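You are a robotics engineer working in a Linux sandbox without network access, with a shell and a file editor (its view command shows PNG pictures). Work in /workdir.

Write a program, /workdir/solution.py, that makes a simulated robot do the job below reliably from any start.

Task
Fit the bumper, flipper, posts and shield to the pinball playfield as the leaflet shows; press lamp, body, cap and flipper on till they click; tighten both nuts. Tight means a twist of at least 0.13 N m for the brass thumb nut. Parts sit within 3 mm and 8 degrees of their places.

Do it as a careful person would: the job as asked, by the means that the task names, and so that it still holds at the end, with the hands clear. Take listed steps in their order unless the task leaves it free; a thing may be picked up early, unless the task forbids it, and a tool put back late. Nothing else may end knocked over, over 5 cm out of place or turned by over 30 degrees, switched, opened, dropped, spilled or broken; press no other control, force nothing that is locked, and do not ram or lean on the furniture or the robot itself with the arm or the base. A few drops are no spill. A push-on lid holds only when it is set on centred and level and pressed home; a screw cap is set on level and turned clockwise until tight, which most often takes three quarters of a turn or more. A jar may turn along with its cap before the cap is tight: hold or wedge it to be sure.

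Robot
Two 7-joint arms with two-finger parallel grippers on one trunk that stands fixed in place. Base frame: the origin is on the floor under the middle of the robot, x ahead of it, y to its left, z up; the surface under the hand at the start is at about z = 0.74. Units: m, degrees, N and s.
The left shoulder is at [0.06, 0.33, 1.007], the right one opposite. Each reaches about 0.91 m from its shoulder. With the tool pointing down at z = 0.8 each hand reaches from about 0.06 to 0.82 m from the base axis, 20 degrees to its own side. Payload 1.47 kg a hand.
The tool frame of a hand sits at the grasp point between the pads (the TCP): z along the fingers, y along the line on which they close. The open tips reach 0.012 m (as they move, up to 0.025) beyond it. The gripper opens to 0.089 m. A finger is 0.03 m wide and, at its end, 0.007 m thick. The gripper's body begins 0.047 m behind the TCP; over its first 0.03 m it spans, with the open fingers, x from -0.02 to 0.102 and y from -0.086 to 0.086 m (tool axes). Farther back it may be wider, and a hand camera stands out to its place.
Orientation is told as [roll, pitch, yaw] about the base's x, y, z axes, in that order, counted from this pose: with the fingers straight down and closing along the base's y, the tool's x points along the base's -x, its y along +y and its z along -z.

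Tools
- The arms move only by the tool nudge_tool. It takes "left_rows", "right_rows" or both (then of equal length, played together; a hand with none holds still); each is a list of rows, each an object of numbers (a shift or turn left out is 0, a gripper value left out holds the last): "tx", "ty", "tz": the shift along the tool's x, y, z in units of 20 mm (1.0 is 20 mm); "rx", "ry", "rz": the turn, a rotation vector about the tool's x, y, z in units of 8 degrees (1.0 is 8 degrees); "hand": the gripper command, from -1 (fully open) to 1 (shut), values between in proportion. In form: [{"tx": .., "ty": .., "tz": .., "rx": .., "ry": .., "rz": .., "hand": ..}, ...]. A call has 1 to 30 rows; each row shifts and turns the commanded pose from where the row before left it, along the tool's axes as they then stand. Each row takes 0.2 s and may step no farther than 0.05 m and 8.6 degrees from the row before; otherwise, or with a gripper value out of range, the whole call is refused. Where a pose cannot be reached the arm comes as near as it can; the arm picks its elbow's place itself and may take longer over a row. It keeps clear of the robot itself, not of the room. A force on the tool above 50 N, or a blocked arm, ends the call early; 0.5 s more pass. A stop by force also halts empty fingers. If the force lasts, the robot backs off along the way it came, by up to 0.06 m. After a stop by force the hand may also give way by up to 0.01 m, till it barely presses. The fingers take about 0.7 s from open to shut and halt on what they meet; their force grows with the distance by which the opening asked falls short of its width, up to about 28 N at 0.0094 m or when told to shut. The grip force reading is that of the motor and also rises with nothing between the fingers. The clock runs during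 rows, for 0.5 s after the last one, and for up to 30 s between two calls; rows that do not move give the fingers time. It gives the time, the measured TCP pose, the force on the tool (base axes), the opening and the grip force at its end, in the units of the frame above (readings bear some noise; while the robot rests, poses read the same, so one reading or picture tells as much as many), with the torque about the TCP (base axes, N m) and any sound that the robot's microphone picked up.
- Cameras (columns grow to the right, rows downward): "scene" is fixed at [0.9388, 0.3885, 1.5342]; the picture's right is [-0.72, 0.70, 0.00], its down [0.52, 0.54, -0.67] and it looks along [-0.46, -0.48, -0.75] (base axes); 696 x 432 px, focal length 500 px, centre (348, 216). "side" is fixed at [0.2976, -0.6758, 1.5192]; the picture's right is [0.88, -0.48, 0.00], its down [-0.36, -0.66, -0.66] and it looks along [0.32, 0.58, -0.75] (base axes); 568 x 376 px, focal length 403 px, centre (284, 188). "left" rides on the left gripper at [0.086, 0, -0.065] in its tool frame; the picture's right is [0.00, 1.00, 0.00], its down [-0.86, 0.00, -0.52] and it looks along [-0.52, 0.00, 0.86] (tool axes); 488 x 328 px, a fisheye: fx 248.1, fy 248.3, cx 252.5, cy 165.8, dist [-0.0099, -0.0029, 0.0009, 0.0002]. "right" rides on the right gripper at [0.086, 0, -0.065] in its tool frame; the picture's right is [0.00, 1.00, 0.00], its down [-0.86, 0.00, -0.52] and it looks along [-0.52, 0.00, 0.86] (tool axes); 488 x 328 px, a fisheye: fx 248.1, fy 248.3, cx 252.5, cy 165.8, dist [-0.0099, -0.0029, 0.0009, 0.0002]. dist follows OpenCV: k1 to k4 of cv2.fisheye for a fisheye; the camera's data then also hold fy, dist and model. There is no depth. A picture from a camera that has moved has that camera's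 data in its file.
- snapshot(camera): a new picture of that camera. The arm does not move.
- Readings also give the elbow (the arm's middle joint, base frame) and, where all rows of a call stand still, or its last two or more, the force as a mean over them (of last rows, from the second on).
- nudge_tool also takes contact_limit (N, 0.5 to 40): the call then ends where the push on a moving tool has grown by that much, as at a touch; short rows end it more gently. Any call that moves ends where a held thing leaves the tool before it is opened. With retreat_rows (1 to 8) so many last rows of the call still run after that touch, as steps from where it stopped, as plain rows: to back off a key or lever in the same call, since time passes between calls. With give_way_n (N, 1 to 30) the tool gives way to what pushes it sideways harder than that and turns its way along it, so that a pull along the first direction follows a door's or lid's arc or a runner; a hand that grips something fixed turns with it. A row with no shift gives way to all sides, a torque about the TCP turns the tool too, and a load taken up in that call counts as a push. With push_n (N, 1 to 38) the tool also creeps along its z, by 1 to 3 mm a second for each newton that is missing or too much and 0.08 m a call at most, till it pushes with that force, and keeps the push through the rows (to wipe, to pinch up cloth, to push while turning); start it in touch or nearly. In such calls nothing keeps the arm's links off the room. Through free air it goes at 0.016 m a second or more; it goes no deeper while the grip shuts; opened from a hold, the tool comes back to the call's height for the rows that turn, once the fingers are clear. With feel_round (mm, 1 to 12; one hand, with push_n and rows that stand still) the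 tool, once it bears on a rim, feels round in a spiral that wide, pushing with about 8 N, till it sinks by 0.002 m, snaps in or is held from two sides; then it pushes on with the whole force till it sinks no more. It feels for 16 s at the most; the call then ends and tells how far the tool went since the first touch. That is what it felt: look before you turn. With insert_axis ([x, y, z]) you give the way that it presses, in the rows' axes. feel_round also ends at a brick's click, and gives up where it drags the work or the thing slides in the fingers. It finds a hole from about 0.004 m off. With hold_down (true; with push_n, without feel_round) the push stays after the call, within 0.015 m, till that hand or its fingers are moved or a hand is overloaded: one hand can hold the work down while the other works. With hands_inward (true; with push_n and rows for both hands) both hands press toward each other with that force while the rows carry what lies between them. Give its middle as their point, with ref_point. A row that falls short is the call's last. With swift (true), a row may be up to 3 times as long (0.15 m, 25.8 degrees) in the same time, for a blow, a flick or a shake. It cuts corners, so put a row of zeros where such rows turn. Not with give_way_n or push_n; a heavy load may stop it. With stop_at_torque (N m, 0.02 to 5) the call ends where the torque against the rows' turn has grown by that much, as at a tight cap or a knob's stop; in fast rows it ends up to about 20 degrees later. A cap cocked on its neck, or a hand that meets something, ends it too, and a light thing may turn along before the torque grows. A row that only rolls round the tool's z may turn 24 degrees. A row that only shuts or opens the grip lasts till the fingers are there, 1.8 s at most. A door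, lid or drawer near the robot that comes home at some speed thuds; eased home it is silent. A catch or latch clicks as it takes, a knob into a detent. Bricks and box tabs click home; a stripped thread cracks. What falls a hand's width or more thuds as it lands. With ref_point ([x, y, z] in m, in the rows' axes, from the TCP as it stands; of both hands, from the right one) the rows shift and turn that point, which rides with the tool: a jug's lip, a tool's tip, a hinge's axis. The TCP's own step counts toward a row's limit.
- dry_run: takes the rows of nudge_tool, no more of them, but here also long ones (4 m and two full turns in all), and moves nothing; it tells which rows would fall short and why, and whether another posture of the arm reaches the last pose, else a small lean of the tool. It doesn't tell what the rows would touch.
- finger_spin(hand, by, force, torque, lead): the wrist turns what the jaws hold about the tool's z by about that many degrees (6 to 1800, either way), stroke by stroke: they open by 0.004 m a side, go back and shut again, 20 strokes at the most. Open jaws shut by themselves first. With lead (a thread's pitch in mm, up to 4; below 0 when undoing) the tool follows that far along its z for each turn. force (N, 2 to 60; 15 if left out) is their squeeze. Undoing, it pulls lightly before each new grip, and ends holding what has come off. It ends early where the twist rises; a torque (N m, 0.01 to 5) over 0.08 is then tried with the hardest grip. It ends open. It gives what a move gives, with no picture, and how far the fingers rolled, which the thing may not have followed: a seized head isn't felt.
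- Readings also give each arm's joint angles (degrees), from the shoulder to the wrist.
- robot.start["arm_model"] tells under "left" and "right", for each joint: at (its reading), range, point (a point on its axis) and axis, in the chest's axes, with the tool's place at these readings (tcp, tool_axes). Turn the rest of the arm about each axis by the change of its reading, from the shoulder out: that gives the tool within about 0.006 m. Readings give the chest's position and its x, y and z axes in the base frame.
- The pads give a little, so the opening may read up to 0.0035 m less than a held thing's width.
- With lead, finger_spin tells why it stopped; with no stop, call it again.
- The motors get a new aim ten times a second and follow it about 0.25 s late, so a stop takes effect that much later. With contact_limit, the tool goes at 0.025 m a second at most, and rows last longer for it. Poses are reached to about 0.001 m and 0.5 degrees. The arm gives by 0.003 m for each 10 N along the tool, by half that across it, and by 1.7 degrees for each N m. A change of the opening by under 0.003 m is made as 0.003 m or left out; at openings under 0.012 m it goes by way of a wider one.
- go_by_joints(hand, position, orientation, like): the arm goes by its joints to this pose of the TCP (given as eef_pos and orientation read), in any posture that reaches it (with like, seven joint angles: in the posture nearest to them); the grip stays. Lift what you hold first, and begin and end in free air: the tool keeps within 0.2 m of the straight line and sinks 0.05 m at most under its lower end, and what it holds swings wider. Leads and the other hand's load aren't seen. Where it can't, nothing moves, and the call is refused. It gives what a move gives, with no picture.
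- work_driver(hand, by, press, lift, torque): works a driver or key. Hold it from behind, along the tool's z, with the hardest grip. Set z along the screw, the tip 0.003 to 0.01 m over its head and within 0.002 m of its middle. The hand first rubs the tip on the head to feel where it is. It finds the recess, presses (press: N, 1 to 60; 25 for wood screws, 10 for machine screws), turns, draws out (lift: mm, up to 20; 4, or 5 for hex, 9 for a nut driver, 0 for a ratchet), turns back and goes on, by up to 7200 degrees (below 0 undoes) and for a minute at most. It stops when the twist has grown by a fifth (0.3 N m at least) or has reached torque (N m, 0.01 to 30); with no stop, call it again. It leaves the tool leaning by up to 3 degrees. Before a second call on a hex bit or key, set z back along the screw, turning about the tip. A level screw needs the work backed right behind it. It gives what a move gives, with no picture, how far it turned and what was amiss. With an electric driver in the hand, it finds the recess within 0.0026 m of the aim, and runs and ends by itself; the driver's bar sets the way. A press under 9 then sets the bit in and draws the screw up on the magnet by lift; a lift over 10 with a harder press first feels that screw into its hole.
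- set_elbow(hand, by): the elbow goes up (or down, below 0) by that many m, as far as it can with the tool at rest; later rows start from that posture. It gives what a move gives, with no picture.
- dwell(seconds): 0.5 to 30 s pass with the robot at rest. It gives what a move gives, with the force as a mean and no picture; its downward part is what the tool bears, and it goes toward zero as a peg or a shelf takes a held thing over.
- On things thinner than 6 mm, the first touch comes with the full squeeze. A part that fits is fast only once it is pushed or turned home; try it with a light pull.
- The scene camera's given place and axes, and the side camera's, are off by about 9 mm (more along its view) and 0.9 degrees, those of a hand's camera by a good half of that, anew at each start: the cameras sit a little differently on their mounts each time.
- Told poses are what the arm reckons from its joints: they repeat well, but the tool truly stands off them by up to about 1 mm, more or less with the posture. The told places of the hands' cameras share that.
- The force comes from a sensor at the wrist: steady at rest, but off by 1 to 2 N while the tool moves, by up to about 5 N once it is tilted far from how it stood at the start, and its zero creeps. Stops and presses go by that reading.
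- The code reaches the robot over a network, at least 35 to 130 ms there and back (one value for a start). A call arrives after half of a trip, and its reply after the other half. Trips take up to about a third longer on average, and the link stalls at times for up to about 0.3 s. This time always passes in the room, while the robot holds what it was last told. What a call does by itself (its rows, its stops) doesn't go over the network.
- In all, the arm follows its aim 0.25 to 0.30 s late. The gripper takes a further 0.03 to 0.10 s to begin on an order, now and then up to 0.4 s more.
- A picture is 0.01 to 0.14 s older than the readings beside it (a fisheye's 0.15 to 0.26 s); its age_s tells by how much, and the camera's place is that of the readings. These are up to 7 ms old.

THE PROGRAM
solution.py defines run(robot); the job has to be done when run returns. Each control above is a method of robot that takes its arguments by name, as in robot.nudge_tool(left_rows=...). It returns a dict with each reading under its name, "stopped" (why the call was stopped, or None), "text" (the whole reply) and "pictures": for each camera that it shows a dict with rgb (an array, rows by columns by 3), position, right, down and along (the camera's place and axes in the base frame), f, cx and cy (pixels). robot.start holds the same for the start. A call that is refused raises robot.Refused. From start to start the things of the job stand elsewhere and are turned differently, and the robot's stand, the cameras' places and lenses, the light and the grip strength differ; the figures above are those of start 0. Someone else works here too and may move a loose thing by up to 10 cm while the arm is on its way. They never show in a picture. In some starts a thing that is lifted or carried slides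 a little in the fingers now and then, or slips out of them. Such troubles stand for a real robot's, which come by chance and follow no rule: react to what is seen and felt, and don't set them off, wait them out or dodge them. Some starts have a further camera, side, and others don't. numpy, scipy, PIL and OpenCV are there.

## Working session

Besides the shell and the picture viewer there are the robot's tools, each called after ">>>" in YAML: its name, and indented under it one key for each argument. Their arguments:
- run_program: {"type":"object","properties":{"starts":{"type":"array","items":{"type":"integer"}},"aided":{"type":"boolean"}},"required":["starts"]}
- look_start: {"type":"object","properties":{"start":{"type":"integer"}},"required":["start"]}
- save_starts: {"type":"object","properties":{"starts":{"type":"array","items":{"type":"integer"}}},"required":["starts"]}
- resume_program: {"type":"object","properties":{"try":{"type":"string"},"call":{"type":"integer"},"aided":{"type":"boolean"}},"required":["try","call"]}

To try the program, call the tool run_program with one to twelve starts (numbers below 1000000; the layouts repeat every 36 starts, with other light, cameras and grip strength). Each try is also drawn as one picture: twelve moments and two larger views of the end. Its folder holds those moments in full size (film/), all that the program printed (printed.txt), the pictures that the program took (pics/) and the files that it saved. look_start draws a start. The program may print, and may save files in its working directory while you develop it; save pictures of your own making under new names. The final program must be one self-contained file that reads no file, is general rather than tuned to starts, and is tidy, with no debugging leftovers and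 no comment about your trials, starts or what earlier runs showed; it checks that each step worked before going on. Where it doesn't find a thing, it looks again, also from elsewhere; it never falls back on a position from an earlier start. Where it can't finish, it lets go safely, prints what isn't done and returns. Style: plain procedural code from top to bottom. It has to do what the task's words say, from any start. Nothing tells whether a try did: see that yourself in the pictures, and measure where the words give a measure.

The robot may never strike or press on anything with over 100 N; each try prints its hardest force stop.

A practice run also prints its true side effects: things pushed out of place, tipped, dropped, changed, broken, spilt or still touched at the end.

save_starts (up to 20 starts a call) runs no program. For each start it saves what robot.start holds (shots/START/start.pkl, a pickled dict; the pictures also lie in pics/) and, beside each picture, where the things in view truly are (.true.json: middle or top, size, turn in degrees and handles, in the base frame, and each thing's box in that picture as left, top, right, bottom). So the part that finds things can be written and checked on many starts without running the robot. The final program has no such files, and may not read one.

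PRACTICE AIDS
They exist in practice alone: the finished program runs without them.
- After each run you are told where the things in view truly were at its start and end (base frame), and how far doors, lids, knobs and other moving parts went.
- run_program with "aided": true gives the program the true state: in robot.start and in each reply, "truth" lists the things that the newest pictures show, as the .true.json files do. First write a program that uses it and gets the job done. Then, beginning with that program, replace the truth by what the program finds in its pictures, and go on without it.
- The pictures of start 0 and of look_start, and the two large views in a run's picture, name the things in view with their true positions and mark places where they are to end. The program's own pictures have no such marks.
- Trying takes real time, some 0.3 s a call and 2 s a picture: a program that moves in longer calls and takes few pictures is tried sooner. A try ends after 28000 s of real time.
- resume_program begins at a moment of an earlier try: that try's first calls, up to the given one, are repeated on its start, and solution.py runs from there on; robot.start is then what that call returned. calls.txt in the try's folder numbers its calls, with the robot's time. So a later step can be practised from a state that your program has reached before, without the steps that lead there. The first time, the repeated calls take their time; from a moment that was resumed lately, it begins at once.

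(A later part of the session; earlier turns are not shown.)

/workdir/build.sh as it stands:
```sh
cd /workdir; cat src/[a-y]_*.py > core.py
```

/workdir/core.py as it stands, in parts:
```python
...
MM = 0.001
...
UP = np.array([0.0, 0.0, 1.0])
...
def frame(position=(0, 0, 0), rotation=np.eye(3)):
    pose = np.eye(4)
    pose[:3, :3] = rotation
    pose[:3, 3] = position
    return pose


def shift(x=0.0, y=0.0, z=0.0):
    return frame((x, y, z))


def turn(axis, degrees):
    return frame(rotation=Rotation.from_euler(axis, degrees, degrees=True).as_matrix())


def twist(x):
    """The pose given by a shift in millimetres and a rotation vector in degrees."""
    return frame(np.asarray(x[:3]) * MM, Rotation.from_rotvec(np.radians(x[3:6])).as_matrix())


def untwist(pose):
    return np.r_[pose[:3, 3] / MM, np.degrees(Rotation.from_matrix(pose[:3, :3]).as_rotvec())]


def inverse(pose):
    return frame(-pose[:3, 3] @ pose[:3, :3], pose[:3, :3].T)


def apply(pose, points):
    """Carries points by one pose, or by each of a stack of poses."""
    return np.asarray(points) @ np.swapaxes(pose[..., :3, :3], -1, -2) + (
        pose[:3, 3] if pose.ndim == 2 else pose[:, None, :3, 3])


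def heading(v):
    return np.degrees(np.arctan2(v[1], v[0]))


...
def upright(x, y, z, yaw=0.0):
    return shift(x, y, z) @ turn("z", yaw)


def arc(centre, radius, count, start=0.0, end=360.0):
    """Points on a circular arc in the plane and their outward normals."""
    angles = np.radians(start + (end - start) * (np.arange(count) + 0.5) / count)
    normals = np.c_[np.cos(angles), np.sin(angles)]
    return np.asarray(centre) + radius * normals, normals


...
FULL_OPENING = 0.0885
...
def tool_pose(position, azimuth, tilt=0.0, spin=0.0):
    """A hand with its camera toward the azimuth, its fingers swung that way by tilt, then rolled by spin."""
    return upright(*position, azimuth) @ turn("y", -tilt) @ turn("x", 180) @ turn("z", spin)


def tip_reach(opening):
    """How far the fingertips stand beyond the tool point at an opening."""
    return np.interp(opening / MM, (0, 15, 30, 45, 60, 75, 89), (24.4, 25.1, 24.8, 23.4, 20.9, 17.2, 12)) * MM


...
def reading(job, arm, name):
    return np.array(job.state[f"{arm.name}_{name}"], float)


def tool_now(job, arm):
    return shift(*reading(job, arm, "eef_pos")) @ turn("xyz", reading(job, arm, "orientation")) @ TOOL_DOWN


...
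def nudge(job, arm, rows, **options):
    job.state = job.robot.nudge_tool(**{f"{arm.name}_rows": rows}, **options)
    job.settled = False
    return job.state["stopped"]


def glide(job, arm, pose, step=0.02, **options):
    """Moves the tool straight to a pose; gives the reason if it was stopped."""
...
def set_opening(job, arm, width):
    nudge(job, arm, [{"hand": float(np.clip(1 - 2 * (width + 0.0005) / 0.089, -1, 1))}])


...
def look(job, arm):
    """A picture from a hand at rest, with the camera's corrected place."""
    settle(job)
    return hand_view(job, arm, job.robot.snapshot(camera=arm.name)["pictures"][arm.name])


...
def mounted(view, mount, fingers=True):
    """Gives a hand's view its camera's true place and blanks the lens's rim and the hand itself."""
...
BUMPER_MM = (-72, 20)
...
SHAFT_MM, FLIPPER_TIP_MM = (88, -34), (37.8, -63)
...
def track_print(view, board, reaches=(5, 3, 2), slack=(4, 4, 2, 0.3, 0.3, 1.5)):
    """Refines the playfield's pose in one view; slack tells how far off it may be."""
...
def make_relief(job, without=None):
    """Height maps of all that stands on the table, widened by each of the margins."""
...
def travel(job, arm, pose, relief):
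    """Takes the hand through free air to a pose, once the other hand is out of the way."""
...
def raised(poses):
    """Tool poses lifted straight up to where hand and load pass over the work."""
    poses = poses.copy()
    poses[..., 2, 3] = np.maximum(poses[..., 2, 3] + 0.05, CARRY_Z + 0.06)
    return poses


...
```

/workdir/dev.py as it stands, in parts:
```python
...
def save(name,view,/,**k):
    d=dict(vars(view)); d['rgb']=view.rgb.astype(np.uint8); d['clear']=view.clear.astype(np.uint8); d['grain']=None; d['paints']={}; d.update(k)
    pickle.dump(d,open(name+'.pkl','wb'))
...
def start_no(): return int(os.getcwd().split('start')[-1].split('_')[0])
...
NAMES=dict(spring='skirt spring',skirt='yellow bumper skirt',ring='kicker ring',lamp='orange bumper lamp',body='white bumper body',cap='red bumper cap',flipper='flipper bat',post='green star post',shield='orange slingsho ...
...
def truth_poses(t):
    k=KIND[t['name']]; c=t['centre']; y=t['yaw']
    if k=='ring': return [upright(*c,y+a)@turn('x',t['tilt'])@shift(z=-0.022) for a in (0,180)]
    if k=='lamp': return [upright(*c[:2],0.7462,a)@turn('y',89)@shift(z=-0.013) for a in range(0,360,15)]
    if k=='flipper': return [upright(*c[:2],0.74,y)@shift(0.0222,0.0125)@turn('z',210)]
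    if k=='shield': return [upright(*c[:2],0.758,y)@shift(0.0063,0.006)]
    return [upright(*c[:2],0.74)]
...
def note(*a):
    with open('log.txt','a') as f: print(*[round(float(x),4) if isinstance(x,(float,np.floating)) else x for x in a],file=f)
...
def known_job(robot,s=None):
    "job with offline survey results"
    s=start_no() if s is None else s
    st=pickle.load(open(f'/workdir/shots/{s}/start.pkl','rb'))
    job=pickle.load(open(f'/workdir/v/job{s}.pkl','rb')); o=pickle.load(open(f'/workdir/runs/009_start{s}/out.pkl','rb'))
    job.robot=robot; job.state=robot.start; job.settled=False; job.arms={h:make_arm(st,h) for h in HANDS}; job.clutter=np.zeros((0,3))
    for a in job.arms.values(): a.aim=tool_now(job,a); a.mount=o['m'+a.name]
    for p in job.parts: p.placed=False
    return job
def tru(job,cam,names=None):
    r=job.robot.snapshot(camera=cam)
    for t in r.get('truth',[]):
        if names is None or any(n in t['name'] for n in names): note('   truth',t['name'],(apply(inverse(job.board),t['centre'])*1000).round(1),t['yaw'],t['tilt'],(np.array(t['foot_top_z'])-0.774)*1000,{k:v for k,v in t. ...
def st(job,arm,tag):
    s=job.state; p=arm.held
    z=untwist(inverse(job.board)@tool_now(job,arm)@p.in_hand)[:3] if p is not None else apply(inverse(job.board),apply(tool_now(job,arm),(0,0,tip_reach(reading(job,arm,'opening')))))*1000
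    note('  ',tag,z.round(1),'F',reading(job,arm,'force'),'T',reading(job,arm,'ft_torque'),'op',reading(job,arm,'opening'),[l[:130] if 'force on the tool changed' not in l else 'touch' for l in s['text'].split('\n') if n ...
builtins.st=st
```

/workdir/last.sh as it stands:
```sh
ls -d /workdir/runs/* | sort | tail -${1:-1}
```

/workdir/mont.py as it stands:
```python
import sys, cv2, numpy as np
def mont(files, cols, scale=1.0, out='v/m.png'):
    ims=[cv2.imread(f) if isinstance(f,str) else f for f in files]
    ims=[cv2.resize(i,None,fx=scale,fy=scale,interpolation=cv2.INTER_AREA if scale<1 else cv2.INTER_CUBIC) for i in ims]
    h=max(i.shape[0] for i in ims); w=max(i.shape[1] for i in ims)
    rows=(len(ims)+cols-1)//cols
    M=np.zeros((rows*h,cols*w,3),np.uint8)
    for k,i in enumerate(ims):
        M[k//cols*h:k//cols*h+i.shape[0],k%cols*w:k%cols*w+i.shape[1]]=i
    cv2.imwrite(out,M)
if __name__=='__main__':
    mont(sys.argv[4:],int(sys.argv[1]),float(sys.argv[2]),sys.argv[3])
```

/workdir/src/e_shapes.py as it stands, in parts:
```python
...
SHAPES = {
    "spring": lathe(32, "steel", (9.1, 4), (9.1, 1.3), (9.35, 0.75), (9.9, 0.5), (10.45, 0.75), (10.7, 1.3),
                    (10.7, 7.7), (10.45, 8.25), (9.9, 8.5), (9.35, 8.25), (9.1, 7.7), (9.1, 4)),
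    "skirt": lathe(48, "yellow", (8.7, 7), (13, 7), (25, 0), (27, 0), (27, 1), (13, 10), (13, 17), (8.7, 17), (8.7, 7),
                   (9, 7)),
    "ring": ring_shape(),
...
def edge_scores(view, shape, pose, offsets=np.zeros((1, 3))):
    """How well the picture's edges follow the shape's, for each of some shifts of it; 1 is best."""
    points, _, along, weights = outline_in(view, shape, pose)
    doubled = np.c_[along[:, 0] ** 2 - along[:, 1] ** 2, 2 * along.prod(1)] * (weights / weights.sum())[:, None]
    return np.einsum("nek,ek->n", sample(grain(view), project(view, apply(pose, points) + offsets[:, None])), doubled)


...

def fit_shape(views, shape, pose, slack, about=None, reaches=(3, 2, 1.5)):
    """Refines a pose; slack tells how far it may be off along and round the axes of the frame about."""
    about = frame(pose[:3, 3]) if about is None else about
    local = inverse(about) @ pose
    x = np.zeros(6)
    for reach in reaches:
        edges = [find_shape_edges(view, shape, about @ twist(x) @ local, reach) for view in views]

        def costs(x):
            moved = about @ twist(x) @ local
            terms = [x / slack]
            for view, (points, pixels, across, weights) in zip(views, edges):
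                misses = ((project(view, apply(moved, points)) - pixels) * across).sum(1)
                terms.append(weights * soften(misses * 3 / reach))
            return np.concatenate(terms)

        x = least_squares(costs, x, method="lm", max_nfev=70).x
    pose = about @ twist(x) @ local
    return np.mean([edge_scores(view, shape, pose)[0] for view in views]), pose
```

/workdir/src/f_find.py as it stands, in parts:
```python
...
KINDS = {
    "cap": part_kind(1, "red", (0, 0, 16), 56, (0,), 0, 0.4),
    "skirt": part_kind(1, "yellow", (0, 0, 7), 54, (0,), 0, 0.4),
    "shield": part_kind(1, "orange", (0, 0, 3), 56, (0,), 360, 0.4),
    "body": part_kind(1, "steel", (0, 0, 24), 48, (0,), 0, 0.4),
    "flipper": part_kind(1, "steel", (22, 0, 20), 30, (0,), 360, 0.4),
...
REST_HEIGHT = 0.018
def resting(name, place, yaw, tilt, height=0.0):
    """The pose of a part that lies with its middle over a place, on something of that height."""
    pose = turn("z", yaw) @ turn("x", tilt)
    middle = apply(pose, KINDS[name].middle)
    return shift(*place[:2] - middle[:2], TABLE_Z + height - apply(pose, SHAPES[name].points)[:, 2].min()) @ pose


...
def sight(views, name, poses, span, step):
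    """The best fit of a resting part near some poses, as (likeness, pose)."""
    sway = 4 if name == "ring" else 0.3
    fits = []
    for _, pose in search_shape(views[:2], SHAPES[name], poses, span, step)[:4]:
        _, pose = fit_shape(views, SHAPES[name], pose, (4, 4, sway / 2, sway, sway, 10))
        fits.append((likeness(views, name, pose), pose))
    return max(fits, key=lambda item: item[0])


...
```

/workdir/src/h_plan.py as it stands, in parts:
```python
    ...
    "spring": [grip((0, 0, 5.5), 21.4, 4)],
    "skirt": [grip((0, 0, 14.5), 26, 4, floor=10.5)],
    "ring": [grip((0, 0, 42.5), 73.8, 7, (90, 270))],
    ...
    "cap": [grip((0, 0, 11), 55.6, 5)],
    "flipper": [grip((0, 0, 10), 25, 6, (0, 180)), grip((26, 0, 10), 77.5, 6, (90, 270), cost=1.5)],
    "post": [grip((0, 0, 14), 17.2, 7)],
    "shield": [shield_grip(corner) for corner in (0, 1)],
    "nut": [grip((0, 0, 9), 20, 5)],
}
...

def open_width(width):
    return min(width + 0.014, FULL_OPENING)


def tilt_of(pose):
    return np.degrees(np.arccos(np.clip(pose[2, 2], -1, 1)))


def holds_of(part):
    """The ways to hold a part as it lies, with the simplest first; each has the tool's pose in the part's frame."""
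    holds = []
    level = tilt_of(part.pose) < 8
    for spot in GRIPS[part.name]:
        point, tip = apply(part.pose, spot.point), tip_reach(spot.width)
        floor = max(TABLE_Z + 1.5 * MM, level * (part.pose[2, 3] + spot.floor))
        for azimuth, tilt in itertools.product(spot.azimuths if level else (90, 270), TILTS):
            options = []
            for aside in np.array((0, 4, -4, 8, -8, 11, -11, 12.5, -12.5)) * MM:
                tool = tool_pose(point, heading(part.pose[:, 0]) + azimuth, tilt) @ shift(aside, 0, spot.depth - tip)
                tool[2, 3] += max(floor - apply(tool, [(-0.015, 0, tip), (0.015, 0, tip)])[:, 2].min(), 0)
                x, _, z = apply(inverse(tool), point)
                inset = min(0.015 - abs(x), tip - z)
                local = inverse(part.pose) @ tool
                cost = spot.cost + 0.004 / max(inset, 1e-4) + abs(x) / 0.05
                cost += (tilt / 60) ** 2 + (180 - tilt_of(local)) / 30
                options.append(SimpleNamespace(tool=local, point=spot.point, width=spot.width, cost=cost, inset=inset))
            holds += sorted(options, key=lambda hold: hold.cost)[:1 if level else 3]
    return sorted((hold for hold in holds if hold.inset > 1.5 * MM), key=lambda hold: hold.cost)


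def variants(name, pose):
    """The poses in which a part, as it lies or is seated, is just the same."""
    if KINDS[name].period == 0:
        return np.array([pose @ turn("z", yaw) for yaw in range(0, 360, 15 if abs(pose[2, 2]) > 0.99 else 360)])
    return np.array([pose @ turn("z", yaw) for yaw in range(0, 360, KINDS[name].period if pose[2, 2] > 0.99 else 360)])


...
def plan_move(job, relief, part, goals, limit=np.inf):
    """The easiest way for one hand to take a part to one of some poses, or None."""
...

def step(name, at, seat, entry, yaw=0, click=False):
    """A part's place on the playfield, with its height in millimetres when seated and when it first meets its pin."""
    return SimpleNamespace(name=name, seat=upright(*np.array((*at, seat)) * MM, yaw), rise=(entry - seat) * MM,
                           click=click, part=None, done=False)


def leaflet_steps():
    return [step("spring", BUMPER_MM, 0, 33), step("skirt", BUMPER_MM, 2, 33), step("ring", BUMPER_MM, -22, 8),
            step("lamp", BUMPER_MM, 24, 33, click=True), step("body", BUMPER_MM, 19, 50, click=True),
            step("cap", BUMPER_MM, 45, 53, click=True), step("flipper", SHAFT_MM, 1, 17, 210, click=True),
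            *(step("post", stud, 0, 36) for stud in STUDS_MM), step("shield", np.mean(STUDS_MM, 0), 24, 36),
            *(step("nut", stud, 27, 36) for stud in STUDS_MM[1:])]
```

```bash
cd /workdir && python3 - <<'E'
s=open('src/e_shapes.py').read()
s=s.replace('''def fit_shape(views, shape, pose, slack, about=None, reaches=(3, 2, 1.5)):
    """Refines a pose; slack tells how far it may be off along and round the axes of the frame about."""
    about = frame(pose[:3, 3]) if about is None else about
    local = inverse(about) @ pose
    x = np.zeros(6)
    for reach in reaches:''','''def fit_shape(views, shape, pose, slack, about, guess=None):
    """Refines a pose; slack tells how far it may be off along and round the axes of the frame about."""
    local = inverse(about) @ pose
    x = np.zeros(6) if guess is None else untwist(inverse(about) @ guess @ inverse(local)).round(3)
    for reach in (3, 2, 1.5):''')
open('src/e_shapes.py','w').write(s)
s=open('src/f_find.py').read()
s=s.replace('''    sway = 4 if name == "ring" else 0.3
''','''    slack = (4, 4, 0.1, 2 if name == "ring" else 0.1, 0.1, 10 if KINDS[name].period or poses[0][2, 2] < 0.9 else 0.1)
''').replace("(4, 4, sway / 2, sway, sway, 10))","slack, upright(*pose[:3, 3], heading(pose[:, 0])))")
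open('src/f_find.py','w').write(s)
s=open('src/h_plan.py').read()
s=s.replace('step("flipper", SHAFT_MM, 1, 17','step("flipper", SHAFT_MM, 1.7, 17').replace("17.2, 7)","15, 7)").replace('(0, 0, 9), 20, 5','(0, 0, 9), 19.4, 5').replace("25, 6, (0, 180)","24.2, 6, (0, 180)")
open('src/h_plan.py','w').write(s)
E
cat > src/i_hand.py <<'E'


# ---------------------------------------------------------------- taking and setting down

def gap_now(job, arm):
    return float(reading(job, arm, "opening"))


def down_axis(job, arm):
    return (-UP @ tool_now(job, arm)[:3, :3]).tolist()


def sink_to(job, arm, pose, heights):
    """Comes down over a pose by stages, each of which makes up for the sideways miss of the one before."""
    miss = np.zeros(2)
    for height in heights:
        glide(job, arm, shift(*-miss, height) @ pose, step=0.01)
        miss += 0.7 * (tool_now(job, arm) - pose)[:2, 3]
    return shift(*-miss) @ pose


def touch_down(job, arm, pose, step=0.002):
    return glide(job, arm, pose, step, contact_limit=3)


def lift(job, arm, height):
    glide(job, arm, shift(z=height) @ arm.aim)
    arm.aim = tool_now(job, arm)


def take(job, plan, part, relief):
    """Picks a part up as planned; False if it isn't there."""
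    arm, hold = plan.arm, plan.hold
    set_opening(job, arm, open_width(hold.width))
    if not travel(job, arm, raised(plan.start @ hold.tool), relief):
        return False
    glide(job, arm, shift(z=0.045) @ plan.start @ hold.tool)
    view = look(job, arm)
    score, part.pose = sight([view], part.name, [plan.start], 0.008, 0.001)
    note("   resight", score, untwist(inverse(plan.start) @ part.pose).round(1)) #dev
    keep(job, "pre", view, part) #dev
    if score > KINDS[part.name].least:
        tool = part.pose @ hold.tool
        glide(job, arm, sink_to(job, arm, tool, (0.03,)), 0.004, contact_limit=5)
        st(job, arm, "down") #dev
        set_opening(job, arm, 0)
        st(job, arm, "grip") #dev
        part.hold, part.in_hand = hold, inverse(tool_now(job, arm)) @ part.pose
        part.in_hand[1, 3] -= apply(part.in_hand, hold.point)[1]
        arm.held = part
        if not holding(job, arm):
            let_go(job, arm)
    glide(job, arm, raised(plan.start @ hold.tool))
    return holding(job, arm)


def holding(job, arm):
    return arm.held is not None and abs(gap_now(job, arm) - arm.held.hold.width) < 0.004


def let_go(job, arm):
    part, arm.held = arm.held, None
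    part.pose = tool_now(job, arm) @ part.in_hand
    set_opening(job, arm, open_width(part.hold.width))


def follow_board(job, view):
    """Brings the playfield's pose up to date from a view."""
    track = track_print(view, job.board, (8, 5, 3, 2), (4, 4, 0.3, 0.05, 0.05, 1.5))
    note("   board", track.count, track.share, untwist(inverse(job.board) @ track.pose).round(1)) #dev
    if track.count > 80:
        job.board = upright(*track.pose[:3, 3], heading(track.pose[:, 0]))
        for step in job.steps:
            if step.part is not None:
                step.part.pose = job.board @ step.seat
    return track.count > 80


def see_in_hand(job, arm, view):
    """Finds how the held part sits in the fingers; it may have turned or slid down between them."""
    part, shape = arm.held, SHAPES[arm.held.name]
    mounted(view, arm.mount, fingers=False)
    pose = view.tool @ part.in_hand
    about = upright(*apply(pose, part.hold.point), heading(view.tool[:, 1]) + 90)
    long = KINDS[part.name].period > 0
    turns = itertools.product((0,), (0, 4, -4, 8, -8, 12, -12), (0, 3, -3)) if long else [(0, 0, 0)]
    guesses = [about @ twist((0, 0, 0, *angles)) @ inverse(about) @ pose for angles in turns]
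    guesses.sort(key=lambda guess: -edge_scores(view, shape, guess)[0])
    slack = (1, 0.6, 0.4, 1, 4, 2) if long else (1, 0.6, 0.3, 0.4, 0.7, 0.3)
    score, fitted = max((fit_shape([view], shape, pose, slack, about, guess) for guess in guesses[:3]),
                        key=lambda fit: fit[0])
    note("   inhand", score, untwist(inverse(about) @ fitted @ inverse(pose) @ about).round(1)) #dev
    part.pose, part.in_hand = fitted, inverse(view.tool) @ fitted
    keep(job, "hov", view, part, nominal=pose, about=about) #dev
    return score


def search_offsets(pitch, rings):
    """Level shifts on a honeycomb, from the middle outward."""
    return [np.zeros(2)] + [point for ring in range(1, rings + 1) for point in arc((0, 0), ring * pitch, 6 * ring)[0]]


def set_on(job, plan, step, relief):
    """Threads the held part onto its pin, touching down round about until it sinks to its seat."""
    arm, part = plan.arm, plan.arm.held
    seat = inverse(job.board) @ plan.goal
    seat[2, 3] = step.seat[2, 3]
    if not travel(job, arm, raised(plan.goal @ plan.hold.tool), relief) or not holding(job, arm):
        return False
    for rings in (1, 3):
        glide(job, arm, shift(z=step.rise + 0.01) @ job.board @ seat @ inverse(part.in_hand))
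        view = look(job, arm)
        follow_board(job, view)
        if not holding(job, arm):
            return False
        see_in_hand(job, arm, view)
        end = sink_to(job, arm, job.board @ seat @ inverse(part.in_hand), step.rise + np.array((0.007, 0.003)))
        probe(job, arm, step, end) #dev
        for offset in search_offsets(0.9 * MM, rings):
            if offset.any():
                glide(job, arm, shift(z=0.002) @ arm.aim)
                glide(job, arm, shift(*offset, arm.aim[2, 3] - end[2, 3]) @ end)
            touch_down(job, arm, shift(*offset, -0.004) @ end)
            st(job, arm, f"touch {(offset * 1000).round(1)}") #dev
            if tool_now(job, arm)[2, 3] - end[2, 3] < step.loose:
                keep(job, "low", look(job, arm), SimpleNamespace(name=part.name, pose=tool_now(job, arm) @ part.in_hand)) #dev
                return holding(job, arm)
    return False


def press(job, arm, force):
    """Pushes straight down, giving way to the sides, and eases off again; True if something clicked."""
    clicked = False
    for push in (*np.arange(14, force + 1, 8), 1):
        if push == 1 or not clicked:
            nudge(job, arm, [{}] * (14 if push == 1 else 9), push_n=float(push), give_way_n=1,
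                  insert_axis=down_axis(job, arm))
            st(job, arm, f"push {push}") #dev
            clicked |= "snap" in job.state["text"] or "click" in job.state["text"]
    return clicked
E
sed -i 's/def step(name, at, seat, entry, yaw=0, click=False):/def step(name, at, seat, entry, yaw=0, click=False, loose=3):/; s/click=click, part=None/loose=loose * MM, click=click, part=None/' src/h_plan.py
./build.sh
cat >> dev.py <<'E'
def keep(job,tag,view,part=None,**k):
    job.kept=getattr(job,'kept',0)+1
    if part is not None: k.update(name=part.name,part=part.pose)
    save(f'{job.kept:03}_{part.name if part else ""}_{tag}',view,board=getattr(job,'board',None),**k)
builtins.keep=keep; builtins.probe=lambda *a:None
E
python3 - <<'E'
s=open('/workdir/dev.py').read()
s=s.replace("    for p in job.parts: p.placed=False\n","""    job.steps=leaflet_steps()
    for p in job.parts:
        p.placed=False; t=tilt_of(p.pose); t=min(KINDS[p.name].tilts,key=lambda x:abs(x-t))
        p.pose=resting(p.name,apply(p.pose,KINDS[p.name].middle),heading(p.pose[:,0]) if t==0 else heading(p.pose[:,2])+90,t,REST_HEIGHT*(p.name=='shield'))
""")
open('/workdir/dev.py','w').write(s)
E
cat > solution.py <<'E'
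import sys
sys.path.insert(0,'/workdir')
from dev import *
def probe(job,arm,sp,end):
    top=arm.aim[2,3]-end[2,3]
    for d in ((1,0),(-1,0),(0,1),(0,-1)):
        for r in (0.6,1.2,1.8,2.4):
            o=job.board[:2,:2]@d*r*MM
            glide(job,arm,shift(*o,top)@end); touch_down(job,arm,shift(*o,max(-0.012,top-0.02))@end); st(job,arm,f'probe {d} {r}')
            glide(job,arm,shift(*o,top)@end)
    glide(job,arm,shift(z=top)@end); touch_down(job,arm,shift(z=-0.015)@end); st(job,arm,'probe 0')
builtins.probe=probe
def run(robot):
    job=known_job(robot)
    for i,sp in enumerate(job.steps[:6]):
        p=[p for p in job.parts if p.name==sp.name and not p.placed][0]
        sp.loose=0.012
        for k in range(2):
            rel=make_relief(job,p)
            pl=plan_move(job,rel,p,variants(p.name,job.board@sp.seat@shift(z=0.004*sp.click)))
            if pl is None: note(sp.name,'no plan'); return
            arm=pl.arm; note(sp.name,arm.name,pl.cost,180-tilt_of(pl.start@pl.hold.tool),180-tilt_of(pl.hold.tool))
            if take(job,pl,p,rel): break
            t=[t for c in ('scene',arm.name) for t in robot.snapshot(camera=c)['truth'] if t['name']==NAMES[p.name]][0]; note('moved',t)
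            p.pose=truth_poses(t)[0]
        if not set_on(job,pl,sp,rel): note('not seated'); return
        let_go(job,arm); p.placed=True; sp.seat[2,3]=(inverse(job.board)@p.pose)[2,3]; sp.part=p
        lift(job,arm,0.05); v=look(job,arm); follow_board(job,v); keep(job,'post',v,p); tru(job,arm.name,[NAMES[s.name] for s in job.steps[:i+1]])
        if sp.click:
            w=0.039 if p.name=='body' else 0; set_opening(job,arm,w)
            top=apply(p.pose,(0,0,SHAPES[p.name].points[:,2].max()))
            T=tool_pose(top,heading(top-arm.shoulder))@shift(z=-tip_reach(w))
            if not travel(job,arm,raised(T),make_relief(job)): note('no travel'); return
            T=sink_to(job,arm,T,(0.012,0.006)); touch_down(job,arm,shift(z=-0.008)@T); st(job,arm,'top')
            note('   click',press(job,arm,38)); lift(job,arm,0.05)
            v=look(job,arm); follow_board(job,v); keep(job,'done',v,p); tru(job,arm.name,[NAMES[s.name] for s in job.steps[:i+1]])
        glide(job,arm,shift(z=0.04)@arm.aim)
E
```

```text
(no output)
```

>>> run_program:
  starts: [0,3]
  aided: true

```text
start 0: the program ran to its end; ended at 226 s after 171 calls; force stops 0; side effects: none; picture: runs/013_start0/film.png
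truly, at the start (base frame, m): pinball playfield piece middle [0.619, -0.082, 0.775], turned -98.0 degrees; skirt spring middle [0.458, 0.057, 0.744], turned 70.0 degrees; yellow bumper skirt middle [0.518, 0.284, 0.748], turned 152.0 degrees; kicker ring middle [0.656, 0.109, 0.753], turned -97.0 degrees; green star post middle [0.446, -0.198, 0.752], turned -137.0 degrees; green star post middle [0.635, -0.406, 0.752], turned 50.0 degrees; green star post middle [0.497, -0.276, 0.752], turned -151.0 degrees; orange slingshot shield middle [0.592, -0.301, 0.759], turned -91.0 degrees; orange bumper lamp middle [0.59, 0.273, 0.746], turned -146.0 degrees; white bumper body middle [0.511, 0.175, 0.755], turned 91.0 degrees; red bumper cap middle [0.483, -0.049, 0.75], turned 17.0 degrees; flipper bat middle [0.424, -0.303, 0.751], turned -8.0 degrees; brass thumb nut middle [0.721, -0.299, 0.746], turned -143.0 degrees; brass thumb nut middle [0.512, -0.453, 0.746], turned -28.0 degrees; round oak rest middle [0.598, -0.308, 0.749], turned -91.0 degrees
truly, at the end (base frame, m): pinball playfield piece middle [0.619, -0.081, 0.775], turned -98.0 degrees; skirt spring middle [0.65, -0.012, 0.778], turned 46.0 degrees; yellow bumper skirt middle [0.65, -0.013, 0.786], turned 105.0 degrees; kicker ring middle [0.656, 0.109, 0.753], turned -97.0 degrees; green star post middle [0.446, -0.198, 0.752], turned -137.0 degrees; green star post middle [0.635, -0.406, 0.752], turned 50.0 degrees; green star post middle [0.497, -0.276, 0.752], turned -151.0 degrees; orange slingshot shield middle [0.592, -0.301, 0.759], turned -91.0 degrees; orange bumper lamp middle [0.59, 0.273, 0.746], turned -146.0 degrees; white bumper body middle [0.511, 0.175, 0.755], turned 91.0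 degrees; red bumper cap middle [0.483, -0.049, 0.75], turned 17.0 degrees; flipper bat middle [0.424, -0.303, 0.751], turned -8.0 degrees; brass thumb nut middle [0.721, -0.299, 0.746], turned -143.0 degrees; brass thumb nut middle [0.512, -0.453, 0.746], turned -28.0 degrees; drilled oak block middle [0.751, 0.166, 0.749], turned -98.0 degrees; pinball leaflet middle [0.888, -0.144, 0.873], turned -94.0 degrees

start 3: the program ran to its end; ended at 206 s after 162 calls; force stops 0; side effects: none; picture: runs/013_start3/film.png
truly, at the start (base frame, m): pinball playfield piece middle [0.508, 0.243, 0.775], turned -15.0 degrees; skirt spring middle [0.417, 0.061, 0.744], turned 143.0 degrees; yellow bumper skirt middle [0.411, 0.563, 0.748], turned -94.0 degrees; kicker ring middle [0.627, 0.628, 0.762], turned 64.0 degrees; green star post middle [0.638, 0.026, 0.752], turned -14.0 degrees; green star post middle [0.709, 0.068, 0.752], turned -91.0 degrees; green star post middle [0.486, 0.052, 0.752], turned 4.0 degrees; orange slingshot shield middle [0.562, -0.021, 0.759], turned -80.0 degrees; orange bumper lamp middle [0.33, 0.526, 0.746], turned -12.0 degrees; white bumper body middle [0.494, 0.459, 0.755], turned -173.0 degrees; red bumper cap middle [0.407, 0.431, 0.75], turned -72.0 degrees; flipper bat middle [0.464, -0.024, 0.751], turned -27.0 degrees; brass thumb nut middle [0.447, -0.159, 0.746], turned 45.0 degrees; brass thumb nut middle [0.64, 0.081, 0.746], turned -157.0 degrees; round oak rest middle [0.569, -0.026, 0.749], turned -80.0 degrees; cracked player middle [0.458, 0.716, 0.75], turned -82.0 degrees
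truly, at the end (base frame, m): pinball playfield piece middle [0.509, 0.242, 0.775], turned -15.0 degrees; skirt spring middle [0.444, 0.279, 0.778], turned -178.0 degrees; yellow bumper skirt middle [0.444, 0.279, 0.785], turned 160.0 degrees; kicker ring middle [0.627, 0.628, 0.762], turned 64.0 degrees; green star post middle [0.638, 0.026, 0.752], turned -14.0 degrees; green star post middle [0.709, 0.068, 0.752], turned -91.0 degrees; green star post middle [0.486, 0.052, 0.752], turned 4.0 degrees; orange slingshot shield middle [0.562, -0.021, 0.759], turned -80.0 degrees; orange bumper lamp middle [0.33, 0.526, 0.746], turned -12.0 degrees; white bumper body middle [0.494, 0.459, 0.755], turned -173.0 degrees; red bumper cap middle [0.407, 0.431, 0.75], turned -72.0 degrees; flipper bat middle [0.464, -0.024, 0.751], turned -27.0 degrees; brass thumb nut middle [0.447, -0.159, 0.746], turned 45.0 degrees; brass thumb nut middle [0.64, 0.081, 0.746], turned -157.0 degrees; drilled oak block middle [0.645, 0.527, 0.749], turned -74.0 degrees; round oak rest middle [0.569, -0.026, 0.749], turned -80.0 degrees
```

```bash
cd /workdir; for d in $(sh last.sh 2); do echo $d; sed -E '/probe/s/ F \[.*op [0-9.]+//; s/ +/ /g' $d/log.txt | awk '/probe \(/{printf "%s;", substr($0,8); next}{print}' | sed "s/\['touch'\]/T/g"; done
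```

```text
/workdir/runs/013_start0
spring right 3.4358 0.0 0.0
 resight 0.6967 [-0.5 -0.1 0. 0. 0. 0. ]
 down [-113.2 -179.9 -31.4] F [-0.1 0. -0.1] T [ 0.01 -0.02 -0.01] op 0.036 []
 grip [-113.2 -179.8 -32. ] F [0. 0. 0.4] T [ 0.02 -0.02 -0.01] op 0.0216 []
 board 361 0.9704 [ 0.1 -0.1 0.2 -0. 0.1 -0.1]
 inhand 0.5656 [-0.7 -0.3 -0.2 0. -0.6 -0. ]
(1, 0) 0.6 [-71.5 19.6 18.3] T;(1, 0) 1.2 [-71.1 19.5 18.6] T;(1, 0) 1.8 [-70.4 20.3 19.4] T;(1, 0) 2.4 [-69.7 19.6 19.3] T;(-1, 0) 0.6 [-71.9 20.1 19.4] T;(-1, 0) 1.2 [-73.7 19.7 33.2] T;(-1, 0) 1.8 [-73.4 19.9 32.4] T;(-1, 0) 2.4 [-75.1 20.8 33.2] T;(0, 1) 0.6 [-71.4 19.8 18.4] T;(0, 1) 1.2 [-72.3 21.2 32. ] T;(0, 1) 1.8 [-71.9 21.4 31.9] T;(0, 1) 2.4 [-71.4 22.4 32.4] T;(0, -1) 0.6 [-72.2 19.3 19. ] T;(0, -1) 1.2 [-71.8 19.3 18.5] T;(0, -1) 1.8 [-72.4 18.6 18.9] T;(0, -1) 2.4 [-72. 17.3 19. ] T; probe 0 [-72.4 18.7 18.8] T
 touch [0. 0.] [-72.4 18.9 19. ] F [-0.5 0. 0.1] T [ 0.02 -0.02 -0.01] op 0.0216 T
 touch [0.8 0.4] [-72.5 20.3 19.2] F [-0.8 -0.3 0.2] T [ 0.02 -0.05 -0.01] op 0.0216 T
 touch [0. 0.9] [-73. 19.8 18.2] F [-0.2 -0.1 0. ] T [ 0. 0.02 -0.01] op 0.0216 T
 touch [-0.8 0.4] [-72.7 19. -0.4] F [-0.3 -0.1 0.3] T [ 0.01 -0.04 -0.01] op 0.0216 T
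 board 366 0.9946 [-1.1 0.2 0. -0. 0.1 0.1]
 truth skirt spring [-72.7 19.4 3.9] 46.0 0 [0. 9.] {}
skirt left 2.3429 0.0 0.0
 resight 0.8572 [ 0.1 -0.4 0. 0. 0.1 0. ]
 down [-347.3 -152.4 -21.2] F [ 0. 0.1 -0.1] T [-0.03 -0.02 0.01] op 0.0403 []
 grip [-347.4 -152.3 -21.7] F [ 0. 0. -0.1] T [-0.02 0. 0. ] op 0.0 []
moved {'name': 'yellow bumper skirt', 'centre': [0.57, 0.202, 0.748], 'size': [0.053, 0.054, 0.017], 'yaw': 150.0, 'tilt': 0, 'foot_top_z': [0.74, 0.757]}
skirt left 2.324 0.0 0.0
 resight 0.8642 [ 0.6 -0. -0. -0. 0.1 -0. ]
 down [-273.7 -89. -22.5] F [ 0.1 0. -0.2] T [-0.02 -0.01 0.01] op 0.04 []
 grip [-273.6 -88.9 -23.2] F [0.1 0. 0.1] T [-0.01 0. 0.01] op 0.0256 []
 board 415 0.8774 [ 0. 0.4 -0.1 0. 0.1 0.1]
 inhand 0.5409 [-0.1 0. -0.1 -0.3 0.4 0. ]
(1, 0) 0.6 [-71.3 20.5 16. ] [];(1, 0) 1.2 [-70.5 20.8 16.2] [];(1, 0) 1.8 [-70. 20.5 17.9] T;(1, 0) 2.4 [-70.4 20.5 15.9] [];(-1, 0) 0.6 [-72.8 21. 16.5] [];(-1, 0) 1.2 [-73.6 20.8 16.8] [];(-1, 0) 1.8 [-73.7 20.6 16. ] T;(-1, 0) 2.4 [-75.9 20.7 26.3] T;(0, 1) 0.6 [-71.8 20.6 15.9] [];(0, 1) 1.2 [-71.8 21.5 15.6] [];(0, 1) 1.8 [-72.5 22.2 15.1] [];(0, 1) 2.4 [-72.1 22.8 25.5] T;(0, -1) 0.6 [-72.4 20.4 16.1] [];(0, -1) 1.2 [-72.4 19.9 15.5] [];(0, -1) 1.8 [-72.7 19.5 16.2] [];(0, -1) 2.4 [-72.9 19.1 16.3] []; probe 0 [-72.1 21.2 11.6] T
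 touch [0. 0.] [-72.3 21.4 11.9] F [-0.2 0.1 -0.1] T [-0.02 0.04 0. ] op 0.0248 T
 board 488 0.9569 [-0.4 0.1 0.1 0. 0.1 0. ]
 truth skirt spring [-72.4 20. 3.9] 46.0 0 [0. 9.] {}
 truth yellow bumper skirt [-71.5 20.1 11.9] 105.0 0 [ 3. 20.] {}
ring no plan
/workdir/runs/013_start3
spring left 3.5939 0.0 0.0
 resight 0.7441 [-1.1 1.1 -0. -0. 0. 0. ]
 down [ -43. -196.9 -32.2] F [ 0. -0.1 0. ] T [ 0.02 -0.01 0.01] op 0.036 []
 grip [ -43. -196.8 -33.1] F [ 0. -0.1 0.1] T [ 0. -0.01 0. ] op 0.0217 []
 board 309 0.8905 [ 0.2 0.3 0.4 0. 0. -0.1]
 inhand 0.489 [-0.3 0. -0.2 -0. -0.6 0. ]
(1, 0) 0.6 [-71. 20. 32.6] T;(1, 0) 1.2 [-71.2 20.1 32.3] T;(1, 0) 1.8 [-69.6 20.3 32.6] T;(1, 0) 2.4 [-69.5 20.3 32.6] T;(-1, 0) 0.6 [-72.4 19.4 18.2] T;(-1, 0) 1.2 [-72.6 19.8 17.9] T;(-1, 0) 1.8 [-73.2 20.3 17.7] T;(-1, 0) 2.4 [-74.2 19.9 18.4] T;(0, 1) 0.6 [-72.4 20.4 18.5] T;(0, 1) 1.2 [-71.5 21.2 31.6] T;(0, 1) 1.8 [-71.5 22.3 31.9] T;(0, 1) 2.4 [-72.3 22.2 31.7] T;(0, -1) 0.6 [-72.4 20. 17.6] T;(0, -1) 1.2 [-71.4 19.2 18.5] T;(0, -1) 1.8 [-71.1 17.7 31.7] T;(0, -1) 2.4 [-72.3 18.5 19. ] T; probe 0 [-72.6 18.7 -0.5] T
 touch [0. 0.] [-72.4 18.8 -0.5] F [ 0. 0. -0.1] T [0. 0. 0.] op 0.0217 T
 board 337 0.9208 [ 0.8 -0.4 0.1 0. 0.1 0. ]
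 truth skirt spring [-70.8 19.6 3.4] -177.0 0 [0. 9.] {}
skirt left 2.472 0.0 0.0
 resight 0.833 [ 0.3 0.3 0. -0. 0.1 -0. ]
 down [-176.1 285.5 -22.3] F [-0.4 0.3 -0.2] T [-0.05 -0.06 0. ] op 0.0409 []
 grip [-176.1 285.4 -23.4] F [-0.4 0.3 0. ] T [-0.06 -0.05 0. ] op 0.0252 []
 board 287 0.8645 [ 0.2 -0.2 -0. -0. 0. 0. ]
 inhand 0.6278 [ 0.1 -0.1 0.1 -0.1 0.4 0. ]
(1, 0) 0.6 [-71. 20.7 16.5] [];(1, 0) 1.2 [-70.6 20.4 15.8] [];(1, 0) 1.8 [-69.4 20.7 27.2] T;(1, 0) 2.4 [-69.3 20.2 27.1] T;(-1, 0) 0.6 [-72.1 20. 15.9] [];(-1, 0) 1.2 [-72.7 20. 16.2] [];(-1, 0) 1.8 [-73.5 19.9 23.3] ['stopped in row 7 (left hand): the held thing left the tool; the commanded pose is now the measured one'];(-1, 0) 2.4 [-74.4 20.6 21.4] T;(0, 1) 0.6 [-71.6 20.7 21.5] T;(0, 1) 1.2 [-71.5 21.7 21.7] T;(0, 1) 1.8 [-71.5 22.1 21.6] T;(0, 1) 2.4 [-71.6 23.3 21.5] T;(0, -1) 0.6 [-71.9 19.8 21.5] T;(0, -1) 1.2 [-71.1 19. 21.5] T;(0, -1) 1.8 [-72.2 18.7 21.6] T;(0, -1) 2.4 [-71.1 17.8 21.5] T; probe 0 [-72. 19.8 21.6] T
 touch [0. 0.] [-72.1 19.8 21.6] F [-0.2 0.1 0. ] T [-0.01 -0.02 0. ] op 0.0 T
 touch [0.8 0.4] [-70.9 21. 21.6] F [0. 0. 0.] T [0. 0. 0.] op 0.0 T
 touch [0. 0.9] [-71.2 21.8 21.7] F [ 0.3 -0.1 0.1] T [0. 0.06 0. ] op 0.0 T
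 touch [-0.8 0.4] [-72.7 20.6 21.5] F [0.3 0. 0. ] T [0. 0.05 0.01] op 0.0 T
 touch [-0.8 -0.5] [-73.2 19.7 21.4] F [0.1 0.1 0.1] T [-0.01 0.03 0. ] op 0.0 T
 touch [-0. -0.9] [-71.6 19.9 21.5] F [-0.2 -0.1 0.1] T [0.01 0.01 0. ] op 0.0 T
 touch [ 0.8 -0.5] [-70.3 19.8 21.6] F [ 0. -0.1 -0.1] T [ 0. -0.03 0. ] op 0.0 T
 board 316 0.9294 [-0.1 0.1 -0.1 -0. 0. -0. ]
not seated
```

```bash
cd /workdir && python3 - <<'E'
s=open('src/h_plan.py').read()
s=s.replace('''def open_width(width):
    return min(width + 0.014, FULL_OPENING)


''','')
s=s.replace('''    return sorted((hold for hold in holds if hold.inset > 1.5 * MM), key=lambda hold: hold.cost)''','''    holds = [SimpleNamespace(**{**vars(hold), "cost": hold.cost + cost}, opening=min(hold.width + play, FULL_OPENING))
             for hold in holds if hold.inset > 1.5 * MM for play, cost in ((0.014, 0), (0.007, 1))]
    return sorted(holds, key=lambda hold: hold.cost)''')
s=s.replace("open_width(hold.width)","hold.opening")
s=s.replace('step("skirt", BUMPER_MM, 2, 33)','step("skirt", BUMPER_MM, 2.7, 33)').replace("26, 4, floor=10.5","25.6, 5, floor=9.5")
open('src/h_plan.py','w').write(s)
s=open('src/i_hand.py').read()
s=s.replace("open_width(hold.width)","hold.opening").replace("open_width(part.hold.width)","part.hold.opening")
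open('src/i_hand.py','w').write(s)
s=open('solution.py').read()
a=s.index('def probe'); b=s.index('builtins.probe')
s=s[:a]+'''def probe(job,arm,sp,end):
    a=np.random.default_rng(start_no()*7+len(sp.name)).uniform(0,360); o=turn('z',a)[:2,0]*1.2*MM
    glide(job,arm,shift(*o)@arm.aim); touch_down(job,arm,shift(*o,-0.015)@end); st(job,arm,f'probe {(job.board[:2,:2].T@o*1e3).round(1)}')
    for k in range(3):
        if tool_now(job,arm)[2,3]-end[2,3]<0.003 and not (sp.click and k==0): break
        t=job.state['clock']
        nudge(job,arm,[{}]*3,push_n=8,feel_round=3.5,insert_axis=down_axis(job,arm)); st(job,arm,f'feel {job.state["clock"]-t:.0f}s')
        nudge(job,arm,[{}]*8,push_n=1,give_way_n=1,insert_axis=down_axis(job,arm)); st(job,arm,'ease')
        arm.aim=tool_now(job,arm); end[:2,3]=arm.aim[:2,3]
        touch_down(job,arm,shift(z=-0.015)@end); st(job,arm,'on')
'''+s[b:]
s=s.replace('job.steps[:6]','job.steps[:7]')
open('solution.py','w').write(s)
s=open('dev.py').read()
s=s.replace("'T',reading(job,arm,'ft_torque'),","").replace("l[:130]","l[:160]")
s=s.replace(",{k:v for k,v in t.items() if k not in('name','centre','size','yaw','tilt','foot_top_z','box')}","")
open('dev.py','w').write(s)
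E
./build.sh
cat > lg.sh <<'E'
# lg.sh N [grep -v pattern]
for d in $(sh /workdir/last.sh ${1:-1}); do echo "== $(basename $d)"; grep -Ev "${2:-^$}" $d/log.txt | sed -E "s/ +/ /g; s/\['touch'\]/T/g; s/ \[\]//; s/\[ /[/g; s/ \]/]/g"; done
E
```

```text
(no output)
```

>>> run_program:
  starts: [0,2,4]
  aided: true

```text
start 0: the program ran to its end; ended at 156 s after 89 calls; force stops 0; side effects: none; picture: runs/014_start0/film.png
truly, at the start (base frame, m): pinball playfield piece middle [0.619, -0.082, 0.775], turned -98.0 degrees; skirt spring middle [0.458, 0.057, 0.744], turned 70.0 degrees; yellow bumper skirt middle [0.518, 0.284, 0.748], turned 152.0 degrees; kicker ring middle [0.656, 0.109, 0.753], turned -97.0 degrees; green star post middle [0.446, -0.198, 0.752], turned -137.0 degrees; green star post middle [0.635, -0.406, 0.752], turned 50.0 degrees; green star post middle [0.497, -0.276, 0.752], turned -151.0 degrees; orange slingshot shield middle [0.592, -0.301, 0.759], turned -91.0 degrees; orange bumper lamp middle [0.59, 0.273, 0.746], turned -146.0 degrees; white bumper body middle [0.511, 0.175, 0.755], turned 91.0 degrees; red bumper cap middle [0.483, -0.049, 0.75], turned 17.0 degrees; flipper bat middle [0.424, -0.303, 0.751], turned -8.0 degrees; brass thumb nut middle [0.721, -0.299, 0.746], turned -143.0 degrees; brass thumb nut middle [0.512, -0.453, 0.746], turned -28.0 degrees; round oak rest middle [0.598, -0.308, 0.749], turned -91.0 degrees
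truly, at the end (base frame, m): pinball playfield piece middle [0.618, -0.083, 0.775], turned -97.0 degrees; skirt spring middle [0.647, -0.014, 0.778], turned 47.0 degrees; yellow bumper skirt middle [0.647, -0.015, 0.785], turned 138.0 degrees; kicker ring middle [0.649, -0.015, 0.782], turned 83.0 degrees; green star post middle [0.446, -0.198, 0.752], turned -137.0 degrees; green star post middle [0.635, -0.406, 0.752], turned 50.0 degrees; green star post middle [0.497, -0.276, 0.752], turned -151.0 degrees; orange slingshot shield middle [0.592, -0.301, 0.759], turned -91.0 degrees; orange bumper lamp middle [0.59, 0.273, 0.746], turned -146.0 degrees; white bumper body middle [0.511, 0.175, 0.755], turned 91.0 degrees; red bumper cap middle [0.483, -0.049, 0.75], turned 17.0 degrees; flipper bat middle [0.424, -0.303, 0.751], turned -8.0 degrees; brass thumb nut middle [0.721, -0.299, 0.746], turned -143.0 degrees; brass thumb nut middle [0.512, -0.453, 0.746], turned -28.0 degrees; drilled oak block middle [0.751, 0.166, 0.749], turned -98.0 degrees; pinball leaflet middle [0.888, -0.144, 0.873], turned -94.0 degrees
refused it found no way there; nothing moved

start 2: the program ran to its end; ended at 487 s after 262 calls; force stops 0; side effects: none; picture: runs/014_start2/film.png
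truly, at the start (base frame, m): pinball playfield piece middle [0.666, -0.028, 0.775], turned -90.0 degrees; skirt spring middle [0.566, 0.237, 0.744], turned -98.0 degrees; yellow bumper skirt middle [0.49, 0.14, 0.748], turned 148.0 degrees; kicker ring middle [0.651, 0.369, 0.753], turned -156.0 degrees; green star post middle [0.493, 0.001, 0.752], turned -126.0 degrees; green star post middle [0.826, -0.21, 0.752], turned -134.0 degrees; green star post middle [0.585, -0.352, 0.752], turned 96.0 degrees; orange slingshot shield middle [0.756, -0.269, 0.759], turned -69.0 degrees; orange bumper lamp middle [0.538, 0.316, 0.746], turned -89.0 degrees; white bumper body middle [0.499, -0.121, 0.755], turned -9.0 degrees; red bumper cap middle [0.586, 0.153, 0.75], turned -173.0 degrees; flipper bat middle [0.644, -0.229, 0.751], turned -145.0 degrees; brass thumb nut middle [0.549, -0.235, 0.746], turned 95.0 degrees; brass thumb nut middle [0.717, -0.355, 0.746], turned 104.0 degrees; drilled oak block middle [0.722, 0.227, 0.749], turned -85.0 degrees; cracked player middle [0.564, 0.457, 0.75], turned -85.0 degrees
truly, at the end (base frame, m): pinball playfield piece middle [0.658, -0.031, 0.775], turned -87.0 degrees; yellow bumper skirt middle [0.675, 0.042, 0.785], turned 146.0 degrees; kicker ring middle [0.673, 0.041, 0.782], turned 93.0 degrees; green star post middle [0.493, 0.001, 0.752], turned -126.0 degrees; green star post middle [0.826, -0.21, 0.752], turned -134.0 degrees; green star post middle [0.585, -0.352, 0.752], turned 96.0 degrees; orange slingshot shield middle [0.756, -0.269, 0.759], turned -69.0 degrees; white bumper body middle [0.674, 0.042, 0.811], turned 14.0 degrees; red bumper cap middle [0.674, 0.042, 0.83], turned -110.0 degrees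; flipper bat middle [0.616, -0.099, 0.787], turned -87.0 degrees; brass thumb nut middle [0.549, -0.235, 0.746], turned 95.0 degrees; brass thumb nut middle [0.717, -0.355, 0.746], turned 104.0 degrees; round oak rest middle [0.764, -0.272, 0.749], turned -69.0 degrees; pinball leaflet middle [0.942, 0.061, 0.873], turned -79.0 degrees; red player middle [0.474, 0.57, 0.75], turned -85.0 degrees; drilled oak block middle [0.722, 0.227, 0.749], turned -85.0 degrees

start 4: the program ran to its end; ended at 473 s after 262 calls; force stops 0; side effects: none; picture: runs/014_start4/film.png
truly, at the start (base frame, m): pinball playfield piece middle [0.539, 0.176, 0.775], turned 101.0 degrees; skirt spring middle [0.425, 0.137, 0.744], turned 110.0 degrees; yellow bumper skirt middle [0.446, 0.373, 0.748], turned -177.0 degrees; kicker ring middle [0.685, 0.439, 0.753], turned 115.0 degrees; green star post middle [0.755, 0.096, 0.752], turned 1.0 degrees; green star post middle [0.693, 0.045, 0.752], turned 58.0 degrees; green star post middle [0.602, -0.109, 0.752], turned -47.0 degrees; orange slingshot shield middle [0.783, -0.031, 0.759], turned -82.0 degrees; orange bumper lamp middle [0.778, 0.4, 0.746], turned -36.0 degrees; white bumper body middle [0.697, 0.166, 0.755], turned 153.0 degrees; red bumper cap middle [0.615, 0.529, 0.75], turned 65.0 degrees; flipper bat middle [0.669, -0.032, 0.751], turned -139.0 degrees; brass thumb nut middle [0.436, -0.03, 0.746], turned 127.0 degrees; brass thumb nut middle [0.477, -0.136, 0.746], turned -12.0 degrees
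truly, at the end (base frame, m): pinball playfield piece middle [0.542, 0.17, 0.775], turned 97.0 degrees; yellow bumper skirt middle [0.532, 0.096, 0.785], turned 156.0 degrees; kicker ring middle [0.533, 0.096, 0.782], turned 97.0 degrees; green star post middle [0.755, 0.096, 0.752], turned 1.0 degrees; green star post middle [0.693, 0.045, 0.752], turned 58.0 degrees; green star post middle [0.602, -0.109, 0.752], turned -47.0 degrees; orange slingshot shield middle [0.783, -0.031, 0.759], turned -82.0 degrees; orange bumper lamp middle [0.531, 0.096, 0.812], turned -35.0 degrees; white bumper body middle [0.531, 0.096, 0.811], turned 144.0 degrees; red bumper cap middle [0.531, 0.096, 0.83], turned 28.0 degrees; flipper bat middle [0.579, 0.241, 0.787], turned 98.0 degrees; brass thumb nut middle [0.436, -0.03, 0.746], turned 127.0 degrees; brass thumb nut middle [0.477, -0.136, 0.746], turned -12.0 degrees; drilled oak block middle [0.676, 0.372, 0.749], turned -57.0 degrees; pinball leaflet middle [0.919, 0.166, 0.873], turned -78.0 degrees; round oak rest middle [0.79, -0.037, 0.749], turned -82.0 degrees
refused it found no way there; nothing moved
```

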